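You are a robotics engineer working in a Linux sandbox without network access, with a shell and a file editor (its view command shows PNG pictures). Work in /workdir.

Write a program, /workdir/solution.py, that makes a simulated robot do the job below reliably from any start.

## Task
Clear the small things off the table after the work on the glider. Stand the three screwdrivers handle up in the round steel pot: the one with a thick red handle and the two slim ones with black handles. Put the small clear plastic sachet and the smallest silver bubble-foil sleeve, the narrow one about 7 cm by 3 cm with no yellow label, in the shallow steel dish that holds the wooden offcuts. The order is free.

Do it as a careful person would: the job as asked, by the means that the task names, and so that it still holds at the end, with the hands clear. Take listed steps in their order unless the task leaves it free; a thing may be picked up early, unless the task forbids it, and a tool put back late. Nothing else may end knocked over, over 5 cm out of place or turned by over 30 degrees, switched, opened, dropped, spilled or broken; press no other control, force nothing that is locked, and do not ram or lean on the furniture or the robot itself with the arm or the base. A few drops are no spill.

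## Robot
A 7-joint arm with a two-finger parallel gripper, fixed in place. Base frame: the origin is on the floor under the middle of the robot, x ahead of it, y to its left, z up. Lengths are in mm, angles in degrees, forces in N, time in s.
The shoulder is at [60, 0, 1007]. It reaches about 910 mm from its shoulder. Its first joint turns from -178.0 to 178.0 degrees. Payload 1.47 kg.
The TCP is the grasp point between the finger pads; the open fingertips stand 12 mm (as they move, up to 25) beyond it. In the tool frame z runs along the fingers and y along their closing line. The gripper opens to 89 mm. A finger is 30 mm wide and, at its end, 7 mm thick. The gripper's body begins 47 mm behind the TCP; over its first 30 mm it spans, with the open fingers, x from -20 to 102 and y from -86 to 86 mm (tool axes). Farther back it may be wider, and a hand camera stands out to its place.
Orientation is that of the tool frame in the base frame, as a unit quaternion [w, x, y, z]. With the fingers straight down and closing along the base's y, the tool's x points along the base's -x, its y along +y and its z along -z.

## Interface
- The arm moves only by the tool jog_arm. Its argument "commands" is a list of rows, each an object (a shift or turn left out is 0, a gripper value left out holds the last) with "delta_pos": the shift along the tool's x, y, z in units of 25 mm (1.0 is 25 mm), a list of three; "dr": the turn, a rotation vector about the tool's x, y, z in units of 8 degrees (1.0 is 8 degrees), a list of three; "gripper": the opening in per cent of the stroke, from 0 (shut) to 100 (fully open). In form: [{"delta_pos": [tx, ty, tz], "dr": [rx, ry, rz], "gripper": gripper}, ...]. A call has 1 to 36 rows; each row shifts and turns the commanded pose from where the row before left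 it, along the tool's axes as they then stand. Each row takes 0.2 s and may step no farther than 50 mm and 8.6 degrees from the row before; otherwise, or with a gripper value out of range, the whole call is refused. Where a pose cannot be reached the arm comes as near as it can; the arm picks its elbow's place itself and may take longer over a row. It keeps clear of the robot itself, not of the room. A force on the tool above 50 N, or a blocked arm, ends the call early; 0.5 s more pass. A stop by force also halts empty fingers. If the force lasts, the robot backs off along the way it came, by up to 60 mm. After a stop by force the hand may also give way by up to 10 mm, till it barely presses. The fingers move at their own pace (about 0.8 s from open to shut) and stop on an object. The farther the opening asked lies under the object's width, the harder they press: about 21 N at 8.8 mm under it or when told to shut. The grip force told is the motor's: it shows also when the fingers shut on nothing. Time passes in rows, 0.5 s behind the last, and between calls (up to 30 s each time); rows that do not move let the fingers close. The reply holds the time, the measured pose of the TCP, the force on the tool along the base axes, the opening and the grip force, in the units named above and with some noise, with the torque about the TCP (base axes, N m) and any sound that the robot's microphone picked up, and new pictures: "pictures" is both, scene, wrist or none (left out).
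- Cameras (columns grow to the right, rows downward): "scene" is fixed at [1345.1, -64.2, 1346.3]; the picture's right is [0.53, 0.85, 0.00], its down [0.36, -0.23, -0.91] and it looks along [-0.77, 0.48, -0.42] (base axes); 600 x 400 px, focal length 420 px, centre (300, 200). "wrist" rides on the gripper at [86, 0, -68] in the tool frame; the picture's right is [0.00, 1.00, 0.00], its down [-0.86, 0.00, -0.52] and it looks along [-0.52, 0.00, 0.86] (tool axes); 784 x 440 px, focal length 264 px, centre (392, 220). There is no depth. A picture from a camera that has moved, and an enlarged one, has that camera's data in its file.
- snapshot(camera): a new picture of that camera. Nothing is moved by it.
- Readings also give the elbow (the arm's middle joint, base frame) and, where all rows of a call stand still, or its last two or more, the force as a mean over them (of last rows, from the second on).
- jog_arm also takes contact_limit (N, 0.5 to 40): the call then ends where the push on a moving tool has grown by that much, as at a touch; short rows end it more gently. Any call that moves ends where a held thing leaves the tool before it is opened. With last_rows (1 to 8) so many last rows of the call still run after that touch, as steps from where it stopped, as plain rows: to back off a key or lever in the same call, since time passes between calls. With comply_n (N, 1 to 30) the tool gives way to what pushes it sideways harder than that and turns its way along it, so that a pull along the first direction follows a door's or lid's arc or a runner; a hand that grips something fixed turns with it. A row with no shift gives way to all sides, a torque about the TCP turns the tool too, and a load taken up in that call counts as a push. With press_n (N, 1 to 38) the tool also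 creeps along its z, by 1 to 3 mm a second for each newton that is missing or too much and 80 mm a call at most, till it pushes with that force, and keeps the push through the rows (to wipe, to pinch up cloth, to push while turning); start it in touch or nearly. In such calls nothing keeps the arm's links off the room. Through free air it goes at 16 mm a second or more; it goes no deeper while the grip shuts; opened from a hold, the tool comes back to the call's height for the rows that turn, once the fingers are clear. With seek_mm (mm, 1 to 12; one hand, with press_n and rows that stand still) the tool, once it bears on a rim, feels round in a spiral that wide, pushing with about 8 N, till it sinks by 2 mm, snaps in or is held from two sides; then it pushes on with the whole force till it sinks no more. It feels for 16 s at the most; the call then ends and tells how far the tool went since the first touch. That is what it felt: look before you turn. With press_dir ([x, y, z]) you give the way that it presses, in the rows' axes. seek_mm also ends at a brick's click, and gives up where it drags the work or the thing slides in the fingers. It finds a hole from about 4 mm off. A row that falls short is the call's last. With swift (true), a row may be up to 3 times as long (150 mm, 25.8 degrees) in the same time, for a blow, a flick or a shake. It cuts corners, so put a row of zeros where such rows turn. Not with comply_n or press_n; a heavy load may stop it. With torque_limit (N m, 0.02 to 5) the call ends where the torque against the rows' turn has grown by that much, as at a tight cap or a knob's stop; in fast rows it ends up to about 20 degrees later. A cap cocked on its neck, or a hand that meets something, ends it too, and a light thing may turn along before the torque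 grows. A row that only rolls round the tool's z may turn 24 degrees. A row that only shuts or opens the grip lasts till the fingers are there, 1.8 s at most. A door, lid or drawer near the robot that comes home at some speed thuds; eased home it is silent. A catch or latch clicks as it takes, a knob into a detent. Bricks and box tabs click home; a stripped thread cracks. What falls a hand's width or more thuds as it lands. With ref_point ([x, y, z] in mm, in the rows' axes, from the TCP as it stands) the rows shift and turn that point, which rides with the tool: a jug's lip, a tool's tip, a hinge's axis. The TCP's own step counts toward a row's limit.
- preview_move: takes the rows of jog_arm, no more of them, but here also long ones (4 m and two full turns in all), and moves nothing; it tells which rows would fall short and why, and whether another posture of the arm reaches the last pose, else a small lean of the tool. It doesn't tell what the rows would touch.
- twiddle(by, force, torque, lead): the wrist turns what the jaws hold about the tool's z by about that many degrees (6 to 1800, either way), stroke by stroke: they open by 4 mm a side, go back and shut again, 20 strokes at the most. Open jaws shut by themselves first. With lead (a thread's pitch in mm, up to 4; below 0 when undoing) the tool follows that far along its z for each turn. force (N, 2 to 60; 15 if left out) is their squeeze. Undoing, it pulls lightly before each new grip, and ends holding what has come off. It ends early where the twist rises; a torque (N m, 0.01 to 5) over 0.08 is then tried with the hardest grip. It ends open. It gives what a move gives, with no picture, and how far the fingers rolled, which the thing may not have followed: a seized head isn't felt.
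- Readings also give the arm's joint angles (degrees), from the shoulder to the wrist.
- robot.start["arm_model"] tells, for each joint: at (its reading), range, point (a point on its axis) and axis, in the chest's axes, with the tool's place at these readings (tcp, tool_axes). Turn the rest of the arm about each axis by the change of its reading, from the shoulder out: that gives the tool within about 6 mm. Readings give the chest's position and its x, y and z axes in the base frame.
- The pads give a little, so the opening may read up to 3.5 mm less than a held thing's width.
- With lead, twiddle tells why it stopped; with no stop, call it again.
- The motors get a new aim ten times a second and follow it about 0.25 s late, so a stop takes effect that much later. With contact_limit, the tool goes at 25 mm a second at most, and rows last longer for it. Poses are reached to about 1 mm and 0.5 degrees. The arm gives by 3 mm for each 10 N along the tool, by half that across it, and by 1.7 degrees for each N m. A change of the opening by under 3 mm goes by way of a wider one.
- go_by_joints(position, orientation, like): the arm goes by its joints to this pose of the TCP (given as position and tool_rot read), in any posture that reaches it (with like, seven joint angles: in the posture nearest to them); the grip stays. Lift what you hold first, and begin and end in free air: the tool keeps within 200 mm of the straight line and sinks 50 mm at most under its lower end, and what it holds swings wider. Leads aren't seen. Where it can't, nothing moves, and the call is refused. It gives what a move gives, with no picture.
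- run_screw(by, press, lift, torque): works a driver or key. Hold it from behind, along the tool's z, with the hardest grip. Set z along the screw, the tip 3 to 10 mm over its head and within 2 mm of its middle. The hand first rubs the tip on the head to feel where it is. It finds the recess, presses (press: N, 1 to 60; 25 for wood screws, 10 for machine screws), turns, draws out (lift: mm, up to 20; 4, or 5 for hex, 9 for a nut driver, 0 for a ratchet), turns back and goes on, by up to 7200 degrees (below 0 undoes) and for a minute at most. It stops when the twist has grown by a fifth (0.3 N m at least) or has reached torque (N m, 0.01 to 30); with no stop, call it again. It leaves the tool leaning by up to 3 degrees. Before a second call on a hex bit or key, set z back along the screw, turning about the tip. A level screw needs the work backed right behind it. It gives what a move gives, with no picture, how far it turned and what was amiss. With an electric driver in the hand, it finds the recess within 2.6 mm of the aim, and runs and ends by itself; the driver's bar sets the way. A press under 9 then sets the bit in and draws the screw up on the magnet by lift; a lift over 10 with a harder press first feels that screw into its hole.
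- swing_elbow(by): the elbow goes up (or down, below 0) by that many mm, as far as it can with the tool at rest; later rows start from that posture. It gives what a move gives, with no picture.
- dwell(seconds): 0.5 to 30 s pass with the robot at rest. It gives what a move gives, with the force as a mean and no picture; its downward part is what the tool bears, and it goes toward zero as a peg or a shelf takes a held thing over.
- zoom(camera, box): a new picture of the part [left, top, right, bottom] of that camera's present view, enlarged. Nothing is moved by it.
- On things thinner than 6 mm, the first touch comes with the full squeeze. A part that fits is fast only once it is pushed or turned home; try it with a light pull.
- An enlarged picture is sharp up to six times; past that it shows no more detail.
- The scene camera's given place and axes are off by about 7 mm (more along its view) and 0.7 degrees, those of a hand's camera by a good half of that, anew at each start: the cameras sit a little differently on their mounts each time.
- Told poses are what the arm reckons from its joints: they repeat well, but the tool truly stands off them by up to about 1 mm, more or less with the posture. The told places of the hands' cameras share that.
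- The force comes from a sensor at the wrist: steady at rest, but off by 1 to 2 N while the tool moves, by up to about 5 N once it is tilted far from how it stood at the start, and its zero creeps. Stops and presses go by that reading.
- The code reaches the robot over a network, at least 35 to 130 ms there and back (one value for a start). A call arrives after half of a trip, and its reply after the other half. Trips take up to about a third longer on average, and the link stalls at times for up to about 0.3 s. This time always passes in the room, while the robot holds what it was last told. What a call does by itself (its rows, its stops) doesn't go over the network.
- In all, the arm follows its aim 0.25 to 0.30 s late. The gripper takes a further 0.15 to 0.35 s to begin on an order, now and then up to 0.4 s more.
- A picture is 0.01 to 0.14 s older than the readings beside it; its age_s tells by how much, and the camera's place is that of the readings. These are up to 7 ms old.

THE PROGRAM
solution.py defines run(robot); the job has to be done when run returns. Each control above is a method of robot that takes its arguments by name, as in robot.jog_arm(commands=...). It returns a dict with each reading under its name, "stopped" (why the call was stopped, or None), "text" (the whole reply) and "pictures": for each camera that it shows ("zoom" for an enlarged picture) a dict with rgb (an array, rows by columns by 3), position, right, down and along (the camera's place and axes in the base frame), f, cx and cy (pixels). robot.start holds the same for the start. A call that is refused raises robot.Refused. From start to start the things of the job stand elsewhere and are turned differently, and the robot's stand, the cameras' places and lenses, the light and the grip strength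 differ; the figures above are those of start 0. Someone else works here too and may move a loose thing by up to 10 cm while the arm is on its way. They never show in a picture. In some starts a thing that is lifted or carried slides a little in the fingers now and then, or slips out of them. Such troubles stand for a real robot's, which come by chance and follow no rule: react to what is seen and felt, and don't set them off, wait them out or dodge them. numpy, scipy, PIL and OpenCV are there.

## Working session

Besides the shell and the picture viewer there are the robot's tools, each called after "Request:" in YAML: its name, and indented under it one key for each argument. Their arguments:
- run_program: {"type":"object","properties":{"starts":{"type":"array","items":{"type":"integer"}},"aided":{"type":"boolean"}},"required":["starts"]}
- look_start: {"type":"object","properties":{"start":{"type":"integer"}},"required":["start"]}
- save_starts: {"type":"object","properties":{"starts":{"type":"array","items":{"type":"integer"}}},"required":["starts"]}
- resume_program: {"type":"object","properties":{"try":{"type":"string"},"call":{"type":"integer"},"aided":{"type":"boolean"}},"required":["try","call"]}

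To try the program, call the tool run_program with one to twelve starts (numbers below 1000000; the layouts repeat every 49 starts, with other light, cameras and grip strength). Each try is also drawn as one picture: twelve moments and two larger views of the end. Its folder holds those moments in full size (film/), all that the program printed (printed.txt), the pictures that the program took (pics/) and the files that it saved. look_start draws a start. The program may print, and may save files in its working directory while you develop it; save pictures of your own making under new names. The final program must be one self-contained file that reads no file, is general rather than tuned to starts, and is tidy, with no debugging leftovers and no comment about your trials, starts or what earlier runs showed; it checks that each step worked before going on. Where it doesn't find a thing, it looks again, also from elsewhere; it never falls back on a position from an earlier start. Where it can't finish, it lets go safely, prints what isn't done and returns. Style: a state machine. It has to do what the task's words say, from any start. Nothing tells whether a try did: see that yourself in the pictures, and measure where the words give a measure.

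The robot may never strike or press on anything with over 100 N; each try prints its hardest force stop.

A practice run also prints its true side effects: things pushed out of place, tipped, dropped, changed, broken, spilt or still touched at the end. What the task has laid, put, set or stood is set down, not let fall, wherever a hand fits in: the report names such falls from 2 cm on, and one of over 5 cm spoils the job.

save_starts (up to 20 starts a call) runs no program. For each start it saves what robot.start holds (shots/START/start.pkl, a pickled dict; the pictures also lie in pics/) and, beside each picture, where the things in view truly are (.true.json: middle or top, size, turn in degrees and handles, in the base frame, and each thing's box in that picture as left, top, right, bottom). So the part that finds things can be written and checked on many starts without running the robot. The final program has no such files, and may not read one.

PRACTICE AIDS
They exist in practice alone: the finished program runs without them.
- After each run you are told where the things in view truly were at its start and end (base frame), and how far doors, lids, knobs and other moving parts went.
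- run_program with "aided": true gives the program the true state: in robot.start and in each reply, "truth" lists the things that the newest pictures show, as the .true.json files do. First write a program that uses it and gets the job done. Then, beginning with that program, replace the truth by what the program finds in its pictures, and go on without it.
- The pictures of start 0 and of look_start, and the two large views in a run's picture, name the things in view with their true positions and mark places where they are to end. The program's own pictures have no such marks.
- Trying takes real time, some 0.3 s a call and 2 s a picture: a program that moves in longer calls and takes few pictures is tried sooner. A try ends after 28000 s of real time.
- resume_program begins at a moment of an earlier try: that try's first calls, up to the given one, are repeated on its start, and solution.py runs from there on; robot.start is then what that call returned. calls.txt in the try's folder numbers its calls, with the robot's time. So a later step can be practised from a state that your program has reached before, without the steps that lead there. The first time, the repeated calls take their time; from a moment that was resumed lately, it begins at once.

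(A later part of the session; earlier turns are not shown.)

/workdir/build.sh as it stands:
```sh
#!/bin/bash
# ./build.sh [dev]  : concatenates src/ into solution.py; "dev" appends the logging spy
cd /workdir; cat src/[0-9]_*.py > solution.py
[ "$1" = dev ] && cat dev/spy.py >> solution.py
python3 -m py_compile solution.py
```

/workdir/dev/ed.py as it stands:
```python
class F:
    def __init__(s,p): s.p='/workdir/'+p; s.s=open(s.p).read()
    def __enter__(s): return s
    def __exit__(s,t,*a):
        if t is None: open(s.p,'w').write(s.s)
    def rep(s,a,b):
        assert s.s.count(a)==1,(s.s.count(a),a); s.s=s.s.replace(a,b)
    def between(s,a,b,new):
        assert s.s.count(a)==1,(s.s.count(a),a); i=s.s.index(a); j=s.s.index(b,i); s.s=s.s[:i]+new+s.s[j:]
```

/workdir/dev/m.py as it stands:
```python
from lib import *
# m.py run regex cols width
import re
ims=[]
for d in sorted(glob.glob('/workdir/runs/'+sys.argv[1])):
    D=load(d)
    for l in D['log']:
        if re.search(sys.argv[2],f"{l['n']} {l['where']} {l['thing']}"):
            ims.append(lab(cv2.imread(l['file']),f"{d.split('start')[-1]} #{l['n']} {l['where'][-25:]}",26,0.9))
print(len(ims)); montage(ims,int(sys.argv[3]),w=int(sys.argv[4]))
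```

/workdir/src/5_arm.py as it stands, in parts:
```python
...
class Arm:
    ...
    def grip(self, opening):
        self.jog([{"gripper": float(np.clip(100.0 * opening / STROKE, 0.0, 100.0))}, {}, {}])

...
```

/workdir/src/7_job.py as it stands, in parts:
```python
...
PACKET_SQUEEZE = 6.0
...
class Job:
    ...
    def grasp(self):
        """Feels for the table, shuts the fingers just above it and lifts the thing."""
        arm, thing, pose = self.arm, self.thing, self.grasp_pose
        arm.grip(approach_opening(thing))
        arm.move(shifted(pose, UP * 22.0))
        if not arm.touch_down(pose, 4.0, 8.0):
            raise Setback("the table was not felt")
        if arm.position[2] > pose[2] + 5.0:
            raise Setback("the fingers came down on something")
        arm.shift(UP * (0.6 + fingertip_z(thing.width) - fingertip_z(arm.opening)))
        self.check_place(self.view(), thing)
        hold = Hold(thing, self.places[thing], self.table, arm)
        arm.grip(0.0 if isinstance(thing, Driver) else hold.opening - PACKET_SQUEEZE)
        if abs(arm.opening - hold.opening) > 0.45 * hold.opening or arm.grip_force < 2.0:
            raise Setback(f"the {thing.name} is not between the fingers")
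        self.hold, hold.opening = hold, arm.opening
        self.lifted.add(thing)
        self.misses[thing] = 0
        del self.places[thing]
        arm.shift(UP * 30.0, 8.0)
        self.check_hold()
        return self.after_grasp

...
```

Request:
resume_program:
  try: "015_start35"
  call: 147
  aided: true

```text
start 35: the program ran to its end; ended at 435 s after 129 calls; force stops 0; side effects: none; picture: runs/017_start35/film.png
truly, at the start (base frame, mm): hex driver middle [554.0, 441.0, 804.0], turned -151.0 degrees; brush pot middle [667.0, 156.0, 840.0], turned -151.0 degrees; foam model stand middle [726.0, 638.0, 943.0], turned -45.0 degrees; precision screwdriver middle [599.0, 43.0, 804.0], turned -115.0 degrees; flat screwdriver middle [453.0, 40.0, 809.0], turned -26.0 degrees; padded propeller sleeve middle [295.0, 525.0, 804.0], turned 37.0 degrees; parts dish middle [360.0, 347.0, 809.0], turned -45.0 degrees; balsa offcut middle [373.0, 315.0, 810.0], turned -65.0 degrees; balsa offcut middle [358.0, 347.0, 810.0], turned -95.0 degrees; balsa offcut middle [343.0, 378.0, 810.0], turned -125.0 degrees
truly, at the end (base frame, mm): hex driver middle [675.0, 145.0, 857.0], turned -29.0 degrees; brush pot middle [667.0, 156.0, 840.0], turned -151.0 degrees; foam model stand middle [726.0, 638.0, 943.0], turned -45.0 degrees; precision screwdriver middle [665.0, 146.0, 858.0], turned -60.0 degrees; flat screwdriver middle [671.0, 151.0, 875.0], turned -55.0 degrees; padded propeller sleeve middle [387.0, 350.0, 808.0], turned 111.0 degrees; parts dish middle [360.0, 348.0, 809.0], turned -45.0 degrees; small spares sachet middle [319.0, 354.0, 806.0], turned 84.0 degrees; balsa offcut middle [372.0, 316.0, 810.0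], turned -65.0 degrees; balsa offcut middle [357.0, 348.0, 810.0], turned -95.0 degrees; balsa offcut middle [342.0, 379.0, 810.0], turned -125.0 degrees; port aileron middle [524.0, 679.0, 1086.0], turned to 0.0 degrees (shut -18.0, open 18.0); carbon glider wing middle [650.0, 579.0, 1095.0], turned -45.0 degrees
truly, parts that move: port aileron turns from -18 (shut) to 18 (open) degrees: 0 at the start, 0 to 0 on the way, 0 at the end; starboard aileron turns from -18 (shut) to 18 (open) degrees: 5.5 at the start, 5.5 to 5.5 on the way, 5.5 at the end; servo tester knob turns from -70 (shut) to 70 (open) degrees: 0 at the start, 0 to 0 on the way, 0 at the end
```

```bash
cd /workdir/dev; grep -E 'grasp>grip|turn>|approach>travel' ../runs/017_start35/trace.txt | sed -E 's/q \[[^]]*\]//; s/ +/ /g' | cut -c1-170 | head -24; python3 m.py '017*' '(grasp>view|close).*sleeve' 4 420
```

```text
35 t287 approach>travel [312.8 437.7 880.4 85.7 0.3] o 60.5 g 0.2 F [0.7 0.1 0.0] 
37 t289 grasp>grip [312.8 437.7 880.4 85.5 -0.1] o 41.3 g 0.1 F [1.0 0.3 0.1] 
43 t298 grasp>grip [311.4 438.9 826.1 85.2 0.0] o 25.0 g 13.4 F [0.6 0.1 0.2] 
46 t304 turn>set_down>carry>travel [282.1 502.9 851.2 -8.7 0.1] o 24.6 g 12.2 F [0.6 0.3 0.1] HELD [0 -3 0] tilt 178/0
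47 t306 turn>set_down>touch_down>feel [282.2 503.5 829.9 -8.7 0.1] o 24.6 g 12.7 F [0.7 0.2 0.2] HELD [0 -2 0] tilt 178/0
48 t309 turn>set_down>touch_down>feel [282.4 503.4 826.1 -9.2 0.2] o 24.6 g 13.2 F [0.6 0.3 0.8] TOUCH HELD [0 -3 0] tilt 178/0
49 t310 turn>set_down>let_go>grip [282.4 503.4 826.1 -9.2 0.1] o 41.0 g 0.0 F [0.5 0.4 0.2] 
50 t313 turn>set_down>let_go>shift>move [282.1 502.8 870.9 -9.2 0.2] o 41.0 g 0.0 F [0.5 0.5 0.2] 
56 t321 approach>travel [236.2 509.8 882.4 -8.4 54.8] o 59.7 g 0.1 F [0.8 0.3 0.1] 
58 t323 grasp>grip [236.2 509.8 882.4 -8.4 54.7] o 41.0 g 0.3 F [0.6 0.4 0.2] 
64 t332 grasp>grip [254.9 507.9 827.7 -8.3 54.9] o 22.2 g 3.2 F [0.7 0.3 0.0] 
67 t339 turn>set_down>carry>travel [73.0 459.6 883.4 18.0 -49.0] o 21.8 g 5.4 F [0.1 0.1 0.3] HELD [2 -2 3] tilt 76/76
68 t341 turn>set_down>touch_down>feel [73.6 459.6 863.1 18.0 -49.1] o 21.8 g 5.1 F [0.1 0.4 0.1] HELD [2 -2 4] tilt 76/76
69 t343 turn>set_down>touch_down>feel [74.1 459.7 860.7 18.0 -49.0] o 21.8 g 4.8 F [0.6 0.4 0.9] TOUCH HELD [1 -3 3] tilt 75/76
70 t345 turn>set_down>let_go>grip [74.0 459.7 860.7 18.1 -49.0] o 41.3 g 0.2 F [0.1 0.3 0.1] MOVED padded propeller sleeve [29 3 -31] tilt 0
71 t347 turn>set_down>let_go>shift>move [73.3 459.4 906.4 18.0 -48.9] o 41.7 g 0.0 F [0.7 0.4 -0.2] 
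77 t356 approach>travel [84.6 453.6 879.8 184.5 -0.0] o 59.7 g 0.0 F [0.6 0.4 0.1] 
79 t358 grasp>grip [84.6 453.6 879.9 184.4 -0.0] o 41.7 g 0.1 F [0.5 0.5 0.2] 
85 t368 grasp>grip [83.5 454.4 825.9 185.0 -0.0] o 24.6 g 8.2 F [0.1 0.1 -0.1] 
105 t397 approach>travel [166.4 448.4 880.3 135.0 0.3] o 59.7 g 0.1 F [0.3 0.1 0.1] 
107 t399 grasp>grip [166.4 448.3 880.3 134.9 0.4] o 41.7 g 0.0 F [0.2 0.0 0.0] 
113 t408 grasp>grip [167.2 447.7 825.7 135.5 0.0] o 28.9 g 16.4 F [0.3 0.4 0.4] 
8
```

View /workdir/dev/a.png

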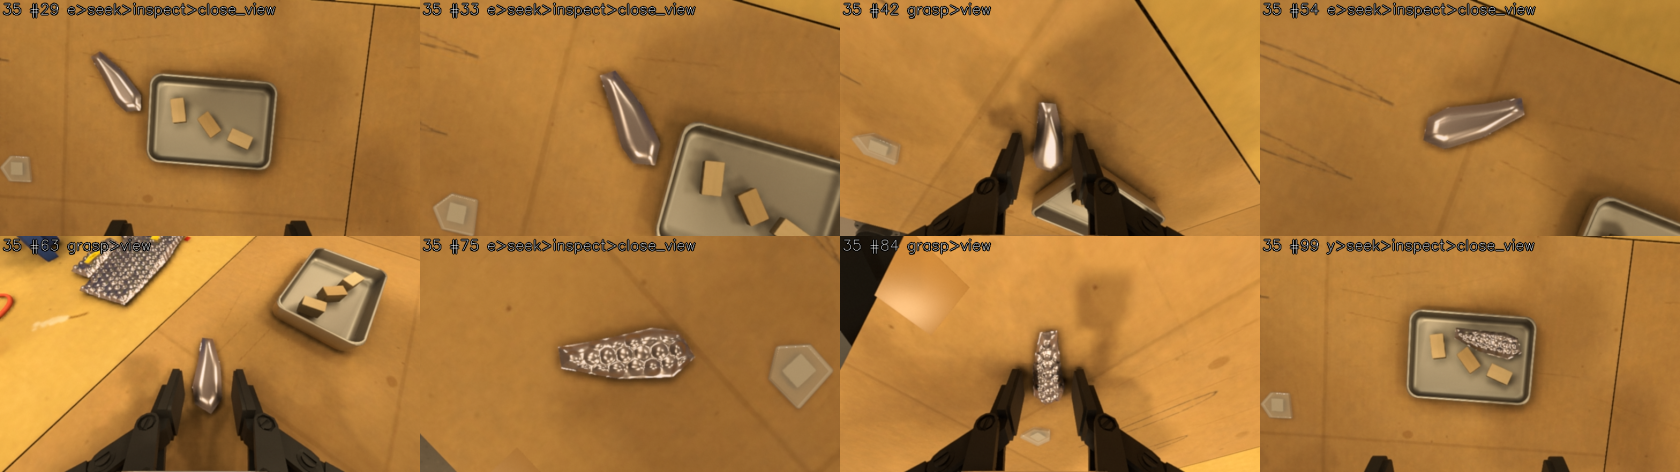

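```bash
cd /workdir; cat > /tmp/e.py <<'EOF'
import sys; sys.path.insert(0,'dev')
from ed import F
with F('src/7_job.py') as f:
    f.rep('''hold.opening - PACKET_SQUEEZE)
''','''hold.opening - PACKET_SQUEEZE)
        if arm.grip_force < 6.0:
            arm.grip(arm.opening - PACKET_SQUEEZE)
''')
EOF
python3 /tmp/e.py; ./build.sh dev
```

```text
(no output)
```

Request:
run_program:
  starts: [51,60,50,53,54,56,57,59,62,63]
  aided: true

```text
start 51: the program ran to its end; ended at 372 s after 229 calls; force stops 0; side effects: none; picture: runs/018_start51/film.png
truly, at the start (base frame, mm): hex driver middle [654.0, -80.0, 804.0], turned 164.0 degrees; brush pot middle [536.0, -282.0, 840.0], turned 4.0 degrees; foam model stand middle [915.0, -63.0, 943.0], turned -90.0 degrees; precision screwdriver middle [595.0, -476.0, 804.0], turned -137.0 degrees; flat screwdriver middle [377.0, -329.0, 809.0], turned 35.0 degrees; padded propeller sleeve middle [458.0, 176.0, 804.0], turned -54.0 degrees; parts dish middle [450.0, -10.0, 809.0], turned -90.0 degrees; small spares sachet middle [364.0, 198.0, 802.0], turned 68.0 degrees; balsa offcut middle [460.0, 25.0, 810.0], turned -170.0 degrees; balsa offcut middle [448.0, -8.0, 810.0], turned -140.0 degrees; balsa offcut middle [436.0, -41.0, 810.0], turned -110.0 degrees; port aileron middle [801.0, 109.0, 1086.0], turned to 0.0 degrees (shut -18.0, open 18.0)
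truly, at the end (base frame, mm): hex driver middle [528.0, -287.0, 854.0], turned -99.0 degrees; brush pot middle [536.0, -282.0, 840.0], turned 4.0 degrees; foam model stand middle [915.0, -63.0, 943.0], turned -90.0 degrees; precision screwdriver middle [541.0, -290.0, 858.0], turned -96.0 degrees; flat screwdriver middle [535.0, -288.0, 875.0], turned -99.0 degrees; padded propeller sleeve middle [475.0, -28.0, 808.0], turned 70.0 degrees; parts dish middle [450.0, -7.0, 809.0], turned -90.0 degrees; small spares sachet middle [426.0, 26.0, 806.0], turned 38.0 degrees; balsa offcut middle [451.0, -9.0, 810.0], turned -135.0 degrees; balsa offcut middle [436.0, -38.0, 810.0], turned -110.0 degrees; balsa offcut middle [460.0, 28.0, 810.0], turned -170.0 degrees; port aileron middle [801.0, 109.0, 1086.0], turned to 0.0 degrees (shut -18.0, open 18.0); carbon glider wing middle [819.0, -50.0, 1095.0], turned -90.0 degrees; starboard aileron middle [798.0, -209.0, 1086.0], turned to 5.5 degrees (shut -18.0, open 18.0); padded wing sleeve middle [716.0, -24.0, 806.0], turned -90.0 degrees; padded tail sleeve middle [735.0, 112.0, 805.0], turned -90.0 degrees
truly, parts that move: port aileron turns from -18 (shut) to 18 (open) degrees: 0 at the start, 0 to 0 on the way, 0 at the end; servo tester knob turns from -70 (shut) to 70 (open) degrees: 0 at the start, 0 to 0 on the way, 0 at the end; starboard aileron turns from -18 (shut) to 18 (open) degrees: 5.5 at the start, 5.5 to 5.5 on the way, 5.5 at the end; checker test button slides from 0 (shut) to 2 (open) mm: -0 at the start, -0 to -0 on the way, -0 at the end; battery checker bay contact slides from 0 (shut) to 2 (open) mm: -0 at the start, -0 to -0 on the way, -0 at the end

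start 60: the program ran to its end; ended at 459 s after 298 calls; force stops 0; side effects: none; picture: runs/018_start60/film.png
truly, at the start (base frame, mm): hex driver middle [554.0, 441.0, 804.0], turned -151.0 degrees; brush pot middle [627.0, 209.0, 840.0], turned -55.0 degrees; foam model stand middle [726.0, 638.0, 943.0], turned -45.0 degrees; precision screwdriver middle [391.0, 139.0, 804.0], turned -161.0 degrees; flat screwdriver middle [620.0, -51.0, 809.0], turned -42.0 degrees; padded propeller sleeve middle [259.0, 576.0, 804.0], turned 162.0 degrees; parts dish middle [360.0, 347.0, 809.0], turned -45.0 degrees; small spares sachet middle [116.0, 409.0, 802.0], turned -121.0 degrees; balsa offcut middle [373.0, 315.0, 810.0], turned -65.0 degrees
truly, at the end (base frame, mm): hex driver middle [632.0, 206.0, 854.0], turned -36.0 degrees; brush pot middle [627.0, 209.0, 840.0], turned -55.0 degrees; foam model stand middle [726.0, 638.0, 943.0], turned -45.0 degrees; precision screwdriver middle [638.0, 212.0, 858.0], turned -36.0 degrees; flat screwdriver middle [610.0, 217.0, 877.0], turned 136.0 degrees; padded propeller sleeve middle [384.0, 356.0, 808.0], turned 109.0 degrees; parts dish middle [358.0, 350.0, 809.0], turned -46.0 degrees; small spares sachet middle [325.0, 359.0, 806.0], turned -109.0 degrees; balsa offcut middle [370.0, 318.0, 810.0], turned -66.0 degrees; balsa offcut middle [357.0, 350.0, 810.0], turned -90.0 degrees; balsa offcut middle [341.0, 382.0, 810.0], turned -126.0 degrees; port aileron middle [524.0, 679.0, 1086.0], turned to 0.0 degrees (shut -18.0, open 18.0); carbon glider wing middle [650.0, 579.0, 1095.0], turned -45.0 degrees
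truly, parts that move: port aileron turns from -18 (shut) to 18 (open) degrees: 0 at the start, 0 to 0 on the way, 0 at the end; starboard aileron turns from -18 (shut) to 18 (open) degrees: 5.5 at the start, 5.5 to 5.5 on the way, 5.5 at the end; checker test button slides from 0 (shut) to 2 (open) mm: -0 at the start, -0 to -0 on the way, -0 at the end; second folding propeller half turns from 0 (shut) to 85 (open) degrees: -0 at the start, -0 to -0 on the way, -0 at the end; servo tester knob turns from -70 (shut) to 70 (open) degrees: 0 at the start, 0 to 0 on the way, 0 at the end
stand: stopped in row 24: the held thing left the tool
turn: no way to a free place with the all-black screwdriver
grasp: the all-black screwdriver no longer shows in its place
stand: stopped in row 10: the held thing left the tool

start 50: the program ran to its end; ended at 289 s after 182 calls; force stops 0; side effects: none; picture: runs/018_start50/film.png
truly, at the start (base frame, mm): hex driver middle [554.0, 441.0, 804.0], turned -151.0 degrees; brush pot middle [617.0, 135.0, 840.0], turned -115.0 degrees; foam model stand middle [726.0, 638.0, 943.0], turned -45.0 degrees; precision screwdriver middle [701.0, -24.0, 804.0], turned -171.0 degrees; flat screwdriver middle [457.0, 6.0, 809.0], turned -101.0 degrees; padded propeller sleeve middle [244.0, 546.0, 804.0], turned 111.0 degrees; parts dish middle [360.0, 347.0, 809.0], turned -45.0 degrees; starboard aileron middle [747.0, 452.0, 1086.0], turned to 5.5 degrees (shut -18.0, open 18.0); balsa offcut middle [373.0, 315.0, 810.0], turned -65.0 degrees; balsa offcut middle [358.0, 347.0, 810.0], turned -95.0 degrees; starboard pushrod middle [649.0, 564.0, 1093.0], slid to -0.7 (shut -3.0, open 3.0); balsa offcut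 middle [343.0, 378.0, 810.0], turned -125.0 degrees; port servo lead middle [675.0, 570.0, 1096.0]; starboard servo lead middle [689.0, 565.0, 1093.0]; starboard servo horn middle [669.0, 581.0, 1101.0], turned to -5.5 degrees (shut -25.0, open 25.0); carbon glider wing middle [650.0, 579.0, 1095.0], turned -45.0 degrees
truly, at the end (base frame, mm): hex driver middle [620.0, 128.0, 854.0], turned -25.0 degrees; brush pot middle [617.0, 135.0, 840.0], turned -115.0 degrees; foam model stand middle [726.0, 638.0, 943.0], turned -45.0 degrees; precision screwdriver middle [626.0, 138.0, 861.0], turned -51.0 degrees; flat screwdriver middle [617.0, 123.0, 873.0], turned -73.0 degrees; padded propeller sleeve middle [387.0, 350.0, 808.0], turned 111.0 degrees; parts dish middle [357.0, 351.0, 809.0], turned -45.0 degrees; small spares sachet middle [326.0, 360.0, 806.0], turned -94.0 degrees; balsa offcut middle [369.0, 319.0, 810.0], turned -65.0 degrees; balsa offcut middle [364.0, 348.0, 810.0], turned -68.0 degrees; balsa offcut middle [340.0, 383.0, 810.0], turned -125.0 degrees; port aileron middle [524.0, 679.0, 1086.0], turned to 0.0 degrees (shut -18.0, open 18.0); carbon glider wing middle [650.0, 579.0, 1095.0], turned -45.0 degrees
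truly, parts that move: starboard aileron turns from -18 (shut) to 18 (open) degrees: 5.5 at the start, 5.5 to 5.5 on the way, 5.5 at the end; starboard pushrod slides from -3 (shut) to 3 (open) mm: -0.7 at the start, -0.7 to -0.7 on the way, -0.7 at the end; starboard servo horn turns from -25 (shut) to 25 (open) degrees: -5.5 at the start, -5.5 to -5.5 on the way, -5.5 at the end; port aileron turns from -18 (shut) to 18 (open) degrees: 0 at the start, 0 to 0 on the way, 0 at the end; checker test button slides from 0 (shut) to 2 (open) mm: -0 at the start, -0 to -0 on the way, -0 at the end; charger mode dial turns from -35 (shut) to 35 (open) degrees: -35 at the start, -35 to -35 on the way, -35 at the end; charger current dial turns from -35 (shut) to 35 (open) degrees: -35 at the start, -35 to -35 on the way, -35 at the end; servo tester knob turns from -70 (shut) to 70 (open) degrees: 0 at the start, 0 to 0 on the way, 0 at the end

start 53: the program ran to its end; ended at 334 s after 211 calls; force stops 0; side effects: none; picture: runs/018_start53/film.png
truly, at the start (base frame, mm): hex driver middle [589.0, 476.0, 804.0], turned -151.0 degrees; brush pot middle [670.0, 254.0, 840.0], turned 171.0 degrees; foam model stand middle [762.0, 673.0, 943.0], turned -45.0 degrees; precision screwdriver middle [697.0, -72.0, 804.0], turned 152.0 degrees; flat screwdriver middle [660.0, 129.0, 809.0], turned -44.0 degrees; padded propeller sleeve middle [346.0, 567.0, 804.0], turned 49.0 degrees; parts dish middle [396.0, 382.0, 809.0], turned -45.0 degrees; small spares sachet middle [176.0, 432.0, 802.0], turned -36.0 degrees; balsa offcut middle [378.0, 414.0, 810.0], turned -125.0 degrees; balsa offcut middle [393.0, 382.0, 810.0], turned -95.0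 degrees
truly, at the end (base frame, mm): hex driver middle [675.0, 246.0, 856.0], turned -76.0 degrees; brush pot middle [670.0, 254.0, 840.0], turned 171.0 degrees; foam model stand middle [762.0, 673.0, 943.0], turned -45.0 degrees; precision screwdriver middle [680.0, 255.0, 858.0], turned -43.0 degrees; flat screwdriver middle [651.0, 256.0, 877.0], turned 154.0 degrees; padded propeller sleeve middle [425.0, 381.0, 808.0], turned 113.0 degrees; parts dish middle [397.0, 383.0, 809.0], turned -45.0 degrees; small spares sachet middle [361.0, 393.0, 806.0], turned -95.0 degrees; balsa offcut middle [409.0, 351.0, 810.0], turned -65.0 degrees; balsa offcut middle [394.0, 382.0, 810.0], turned -95.0 degrees; balsa offcut middle [379.0, 414.0, 810.0], turned -125.0 degrees
truly, parts that move: starboard aileron turns from -18 (shut) to 18 (open) degrees: 5.5 at the start, 5.5 to 5.5 on the way, 5.5 at the end; checker test button slides from 0 (shut) to 2 (open) mm: -0 at the start, -0 to -0 on the way, -0 at the end; port aileron turns from -18 (shut) to 18 (open) degrees: 0 at the start, 0 to 0 on the way, 0 at the end; servo tester knob turns from -70 (shut) to 70 (open) degrees: 0 at the start, 0 to 0 on the way, 0 at the end

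start 54: the program ran to its end; ended at 455 s after 282 calls; force stops 0; side effects: none; picture: runs/018_start54/film.png
truly, at the start (base frame, mm): hex driver middle [589.0, 476.0, 804.0], turned -151.0 degrees; brush pot middle [575.0, 301.0, 840.0], turned -96.0 degrees; foam model stand middle [761.0, 674.0, 943.0], turned -45.0 degrees; precision screwdriver middle [567.0, 139.0, 804.0], turned -59.0 degrees; flat screwdriver middle [332.0, 172.0, 809.0], turned 172.0 degrees; padded propeller sleeve middle [379.0, 560.0, 804.0], turned -131.0 degrees; parts dish middle [396.0, 382.0, 809.0], turned -45.0 degrees
truly, at the end (base frame, mm): hex driver middle [578.0, 316.0, 859.0], turned 94.0 degrees; brush pot middle [575.0, 301.0, 840.0], turned -96.0 degrees; foam model stand middle [761.0, 674.0, 943.0], turned -45.0 degrees; precision screwdriver middle [569.0, 309.0, 858.0], turned 92.0 degrees; flat screwdriver middle [574.0, 306.0, 875.0], turned 101.0 degrees; padded propeller sleeve middle [422.0, 387.0, 808.0], turned 109.0 degrees; parts dish middle [395.0, 383.0, 809.0], turned -45.0 degrees; small spares sachet middle [354.0, 390.0, 806.0], turned 84.0 degrees; balsa offcut middle [407.0, 351.0, 810.0], turned -65.0 degrees; balsa offcut middle [392.0, 383.0, 810.0], turned -95.0 degrees; balsa offcut middle [378.0, 415.0, 810.0], turned -125.0 degrees
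truly, parts that move: starboard aileron turns from -18 (shut) to 18 (open) degrees: 5.5 at the start, 5.5 to 5.5 on the way, 5.5 at the end; checker test button slides from 0 (shut) to 2 (open) mm: -0 at the start, -0 to -0 on the way, -0 at the end; port aileron turns from -18 (shut) to 18 (open) degrees: 0 at the start, 0 to 0 on the way, 0 at the end; servo tester knob turns from -70 (shut) to 70 (open) degrees: 0 at the start, 0 to 0 on the way, 0 at the end
approach: the steel-capped black screwdriver no longer shows in its place
stand: stopped in row 18: the held thing left the tool
grasp: the steel-capped black screwdriver slipped out
grasp: stopped in row 6: the held thing left the tool

start 56: the program ran to its end; ended at 340 s after 208 calls; force stops 0; side effects: none; picture: runs/018_start56/film.png
truly, at the start (base frame, mm): hex driver middle [654.0, -80.0, 804.0], turned 164.0 degrees; brush pot middle [511.0, -345.0, 840.0], turned 106.0 degrees; foam model stand middle [915.0, -62.0, 943.0], turned -90.0 degrees; precision screwdriver middle [527.0, -521.0, 804.0], turned 44.0 degrees; flat screwdriver middle [422.0, -118.0, 809.0], turned -164.0 degrees; padded propeller sleeve middle [520.0, 122.0, 804.0], turned -56.0 degrees; parts dish middle [450.0, -10.0, 809.0], turned -90.0 degrees; small spares sachet middle [368.0, 144.0, 802.0], turned 142.0 degrees
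truly, at the end (base frame, mm): hex driver middle [513.0, -360.0, 858.0], turned -68.0 degrees; brush pot middle [511.0, -345.0, 840.0], turned 106.0 degrees; foam model stand middle [915.0, -62.0, 943.0], turned -90.0 degrees; precision screwdriver middle [502.0, -349.0, 858.0], turned -111.0 degrees; flat screwdriver middle [510.0, -352.0, 874.0], turned -103.0 degrees; padded propeller sleeve middle [475.0, -35.0, 808.0], turned 68.0 degrees; parts dish middle [454.0, -11.0, 809.0], turned -89.0 degrees; small spares sachet middle [429.0, 24.0, 806.0], turned 40.0 degrees; balsa offcut middle [450.0, -7.0, 810.0], turned -147.0 degrees; balsa offcut middle [463.0, 24.0, 810.0], turned -169.0 degrees; balsa offcut middle [437.0, -42.0, 810.0], turned -99.0 degrees; port aileron middle [801.0, 109.0, 1086.0], turned to 0.0 degrees (shut -18.0, open 18.0); carbon glider wing middle [819.0, -50.0, 1095.0], turned -90.0 degrees; starboard aileron middle [798.0, -208.0, 1086.0], turned to 5.5 degrees (shut -18.0, open 18.0); padded wing sleeve middle [716.0, -24.0, 806.0], turned -90.0 degrees; padded tail sleeve middle [735.0, 112.0, 805.0], turned -90.0 degrees
truly, parts that move: starboard aileron turns from -18 (shut) to 18 (open) degrees: 5.5 at the start, 5.5 to 5.5 on the way, 5.5 at the end; port aileron turns from -18 (shut) to 18 (open) degrees: 0 at the start, 0 to 0 on the way, 0 at the end; servo tester knob turns from -70 (shut) to 70 (open) degrees: 0 at the start, 0 to 0 on the way, 0 at the end; second folding propeller half turns from 0 (shut) to 85 (open) degrees: -0 at the start, -0 to -0 on the way, -0 at the end; checker test button slides from 0 (shut) to 2 (open) mm: -0 at the start, -0 to -0 on the way, -0 at the end; charger mode dial turns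 from -35 (shut) to 35 (open) degrees: -35 at the start, -35 to -35 on the way, -35 at the end

start 57: the program ran to its end; ended at 356 s after 233 calls; force stops 0; side effects: none; picture: runs/018_start57/film.png
truly, at the start (base frame, mm): hex driver middle [589.0, 406.0, 804.0], turned -151.0 degrees; brush pot middle [736.0, 128.0, 840.0], turned -71.0 degrees; foam model stand middle [761.0, 603.0, 943.0], turned -45.0 degrees; precision screwdriver middle [668.0, -147.0, 804.0], turned 53.0 degrees; flat screwdriver middle [501.0, -61.0, 809.0], turned -26.0 degrees; padded propeller sleeve middle [305.0, 533.0, 804.0], turned -92.0 degrees; parts dish middle [396.0, 311.0, 809.0], turned -45.0 degrees; small spares sachet middle [274.0, 390.0, 802.0], turned -71.0 degrees; balsa offcut middle [378.0, 343.0, 810.0], turned -125.0 degrees; balsa offcut middle [393.0, 311.0, 810.0], turned -95.0 degrees; balsa offcut middle [408.0, 279.0, 810.0], turned -65.0 degrees; port aileron middle [559.0, 644.0, 1086.0], turned to 0.0 degrees (shut -18.0, open 18.0)
truly, at the end (base frame, mm): hex driver middle [744.0, 127.0, 854.0], turned -56.0 degrees; brush pot middle [736.0, 128.0, 840.0], turned -71.0 degrees; foam model stand middle [761.0, 603.0, 943.0], turned -45.0 degrees; precision screwdriver middle [738.0, 137.0, 858.0], turned 45.0 degrees; flat screwdriver middle [739.0, 132.0, 875.0], turned 63.0 degrees; padded propeller sleeve middle [425.0, 321.0, 808.0], turned 115.0 degrees; parts dish middle [400.0, 314.0, 809.0], turned -44.0 degrees; small spares sachet middle [358.0, 328.0, 806.0], turned -123.0 degrees; balsa offcut middle [408.0, 278.0, 810.0], turned -52.0 degrees; balsa offcut middle [395.0, 314.0, 810.0], turned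 -103.0 degrees; balsa offcut middle [382.0, 346.0, 810.0], turned -124.0 degrees; port aileron middle [559.0, 644.0, 1086.0], turned to 0.0 degrees (shut -18.0, open 18.0); carbon glider wing middle [685.0, 544.0, 1095.0], turned -45.0 degrees
truly, parts that move: port aileron turns from -18 (shut) to 18 (open) degrees: 0 at the start, 0 to 0 on the way, 0 at the end; starboard aileron turns from -18 (shut) to 18 (open) degrees: 5.5 at the start, 5.5 to 5.5 on the way, 5.5 at the end; checker test button slides from 0 (shut) to 2 (open) mm: -0 at the start, -0 to -0 on the way, -0 at the end; charger mode dial turns from -35 (shut) to 35 (open) degrees: -35 at the start, -35 to -35 on the way, -35 at the end; servo tester knob turns from -70 (shut) to 70 (open) degrees: 0 at the start, 0 to 0 on the way, 0 at the end

start 59: the program ran to its end; ended at 339 s after 225 calls; force stops 0; side effects: none; picture: runs/018_start59/film.png
truly, at the start (base frame, mm): hex driver middle [554.0, 512.0, 804.0], turned -151.0 degrees; brush pot middle [690.0, 151.0, 840.0], turned -115.0 degrees; foam model stand middle [726.0, 709.0, 943.0], turned -45.0 degrees; precision screwdriver middle [665.0, 291.0, 804.0], turned -73.0 degrees; flat screwdriver middle [445.0, 134.0, 809.0], turned 110.0 degrees; padded propeller sleeve middle [288.0, 627.0, 804.0], turned 53.0 degrees; parts dish middle [361.0, 417.0, 809.0], turned -45.0 degrees; balsa offcut middle [373.0, 385.0, 810.0], turned -65.0 degrees; balsa offcut middle [358.0, 417.0, 810.0], turned -95.0 degrees; balsa offcut middle [343.0, 449.0, 810.0], turned -125.0 degrees; starboard aileron middle [747.0, 523.0, 1086.0], turned to 5.5 degrees (shut -18.0, open 18.0)
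truly, at the end (base frame, mm): hex driver middle [692.0, 144.0, 854.0], turned -24.0 degrees; brush pot middle [690.0, 151.0, 840.0], turned -115.0 degrees; foam model stand middle [726.0, 709.0, 943.0], turned -45.0 degrees; precision screwdriver middle [701.0, 154.0, 858.0], turned -33.0 degrees; flat screwdriver middle [691.0, 138.0, 873.0], turned -59.0 degrees; padded propeller sleeve middle [390.0, 422.0, 808.0], turned 117.0 degrees; parts dish middle [361.0, 418.0, 809.0], turned -45.0 degrees; small spares sachet middle [328.0, 427.0, 806.0], turned -109.0 degrees; balsa offcut middle [374.0, 386.0, 810.0], turned -65.0 degrees; balsa offcut middle [359.0, 418.0, 810.0], turned -95.0 degrees; balsa offcut middle [344.0, 450.0, 810.0], turned -125.0 degrees
truly, parts that move: starboard aileron turns from -18 (shut) to 18 (open) degrees: 5.5 at the start, 5.5 to 5.5 on the way, 5.5 at the end; checker test button slides from 0 (shut) to 2 (open) mm: -0 at the start, -0 to -0 on the way, -0 at the end; charger mode dial turns from -35 (shut) to 35 (open) degrees: -35 at the start, -35 to -35 on the way, -35 at the end; port aileron turns from -18 (shut) to 18 (open) degrees: 0 at the start, 0 to 0 on the way, 0 at the end; servo tester knob turns from -70 (shut) to 70 (open) degrees: 0 at the start, 0 to 0 on the way, 0 at the end
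grasp: the steel-capped black screwdriver no longer shows in its place

start 62: the program ran to its end; ended at 336 s after 207 calls; force stops 0; side effects: none; picture: runs/018_start62/film.png
truly, at the start (base frame, mm): hex driver middle [654.0, -80.0, 804.0], turned 164.0 degrees; brush pot middle [563.0, -287.0, 840.0], turned -165.0 degrees; foam model stand middle [915.0, -63.0, 943.0], turned -90.0 degrees; precision screwdriver middle [293.0, -286.0, 804.0], turned -113.0 degrees; flat screwdriver middle [285.0, -418.0, 809.0], turned -10.0 degrees; padded propeller sleeve middle [536.0, 188.0, 804.0], turned 74.0 degrees; parts dish middle [450.0, -10.0, 809.0], turned -90.0 degrees; small spares sachet middle [373.0, 217.0, 802.0], turned 88.0 degrees; balsa offcut middle [436.0, -41.0, 810.0], turned -110.0 degrees; balsa offcut middle [448.0, -8.0, 810.0], turned -140.0 degrees; balsa offcut middle [460.0, 25.0, 810.0], turned -170.0 degrees; starboard aileron middle [798.0, -209.0, 1086.0], turned to 5.5 degrees (shut -18.0, open 18.0); carbon glider wing middle [819.0, -50.0, 1095.0], turned -90.0 degrees; starboard servo lead middle [837.0, -88.0, 1093.0]
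truly, at the end (base frame, mm): brush pot middle [563.0, -287.0, 840.0], turned -165.0 degrees; foam model stand middle [915.0, -63.0, 943.0], turned -90.0 degrees; precision screwdriver middle [567.0, -295.0, 858.0], turned -102.0 degrees; flat screwdriver middle [561.0, -293.0, 875.0], turned -96.0 degrees; padded propeller sleeve middle [476.0, -27.0, 808.0], turned 67.0 degrees; parts dish middle [455.0, -11.0, 809.0], turned -89.0 degrees; small spares sachet middle [435.0, 29.0, 806.0], turned -165.0 degrees; balsa offcut middle [435.0, -42.0, 810.0], turned -96.0 degrees; balsa offcut middle [450.0, -7.0, 810.0], turned -150.0 degrees; balsa offcut middle [464.0, 24.0, 810.0], turned -169.0 degrees; port aileron middle [801.0, 109.0, 1086.0], turned to 0.0 degrees (shut -18.0, open 18.0)
truly, parts that move: starboard aileron turns from -18 (shut) to 18 (open) degrees: 5.5 at the start, 5.5 to 5.5 on the way, 5.5 at the end; port aileron turns from -18 (shut) to 18 (open) degrees: 0 at the start, 0 to 0 on the way, 0 at the end; servo tester knob turns from -70 (shut) to 70 (open) degrees: 0 at the start, 0 to 0 on the way, 0 at the end; checker test button slides from 0 (shut) to 2 (open) mm: -0 at the start, -0 to -0 on the way, -0 at the end

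start 63: the program ran to its end; ended at 295 s after 190 calls; force stops 0; side effects: none; picture: runs/018_start63/film.png
truly, at the start (base frame, mm): hex driver middle [519.0, 476.0, 804.0], turned -151.0 degrees; brush pot middle [527.0, 284.0, 840.0], turned 126.0 degrees; foam model stand middle [691.0, 673.0, 943.0], turned -45.0 degrees; precision screwdriver middle [489.0, 82.0, 804.0], turned 120.0 degrees; flat screwdriver middle [400.0, 223.0, 809.0], turned 114.0 degrees; padded propeller sleeve middle [235.0, 546.0, 804.0], turned -142.0 degrees; parts dish middle [325.0, 382.0, 809.0], turned -45.0 degrees; small spares sachet middle [139.0, 415.0, 802.0], turned -23.0 degrees; balsa offcut middle [308.0, 414.0, 810.0], turned -125.0 degrees; balsa offcut middle [322.0, 382.0, 810.0], turned -95.0 degrees; balsa offcut middle [337.0, 350.0, 810.0], turned -65.0 degrees; port aileron middle [489.0, 714.0, 1086.0], turned to 0.0 degrees (shut -18.0, open 18.0)
truly, at the end (base frame, mm): hex driver middle [531.0, 290.0, 854.0], turned 110.0 degrees; brush pot middle [527.0, 284.0, 840.0], turned 126.0 degrees; foam model stand middle [691.0, 673.0, 943.0], turned -45.0 degrees; precision screwdriver middle [516.0, 288.0, 858.0], turned 106.0 degrees; flat screwdriver middle [523.0, 288.0, 875.0], turned 106.0 degrees; padded propeller sleeve middle [355.0, 390.0, 808.0], turned 111.0 degrees; parts dish middle [329.0, 384.0, 809.0], turned -44.0 degrees; small spares sachet middle [290.0, 398.0, 806.0], turned -124.0 degrees; balsa offcut middle [338.0, 350.0, 810.0], turned -51.0 degrees; balsa offcut middle [324.0, 384.0, 810.0], turned -101.0 degrees; balsa offcut middle [311.0, 416.0, 810.0], turned -124.0 degrees; port aileron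 middle [489.0, 714.0, 1086.0], turned to 0.0 degrees (shut -18.0, open 18.0); carbon glider wing middle [614.0, 614.0, 1095.0], turned -45.0 degrees
truly, parts that move: port aileron turns from -18 (shut) to 18 (open) degrees: 0 at the start, 0 to 0 on the way, 0 at the end; starboard aileron turns from -18 (shut) to 18 (open) degrees: 5.5 at the start, 5.5 to 5.5 on the way, 5.5 at the end; servo tester knob turns from -70 (shut) to 70 (open) degrees: 0 at the start, 0 to 0 on the way, 0 at the end
```

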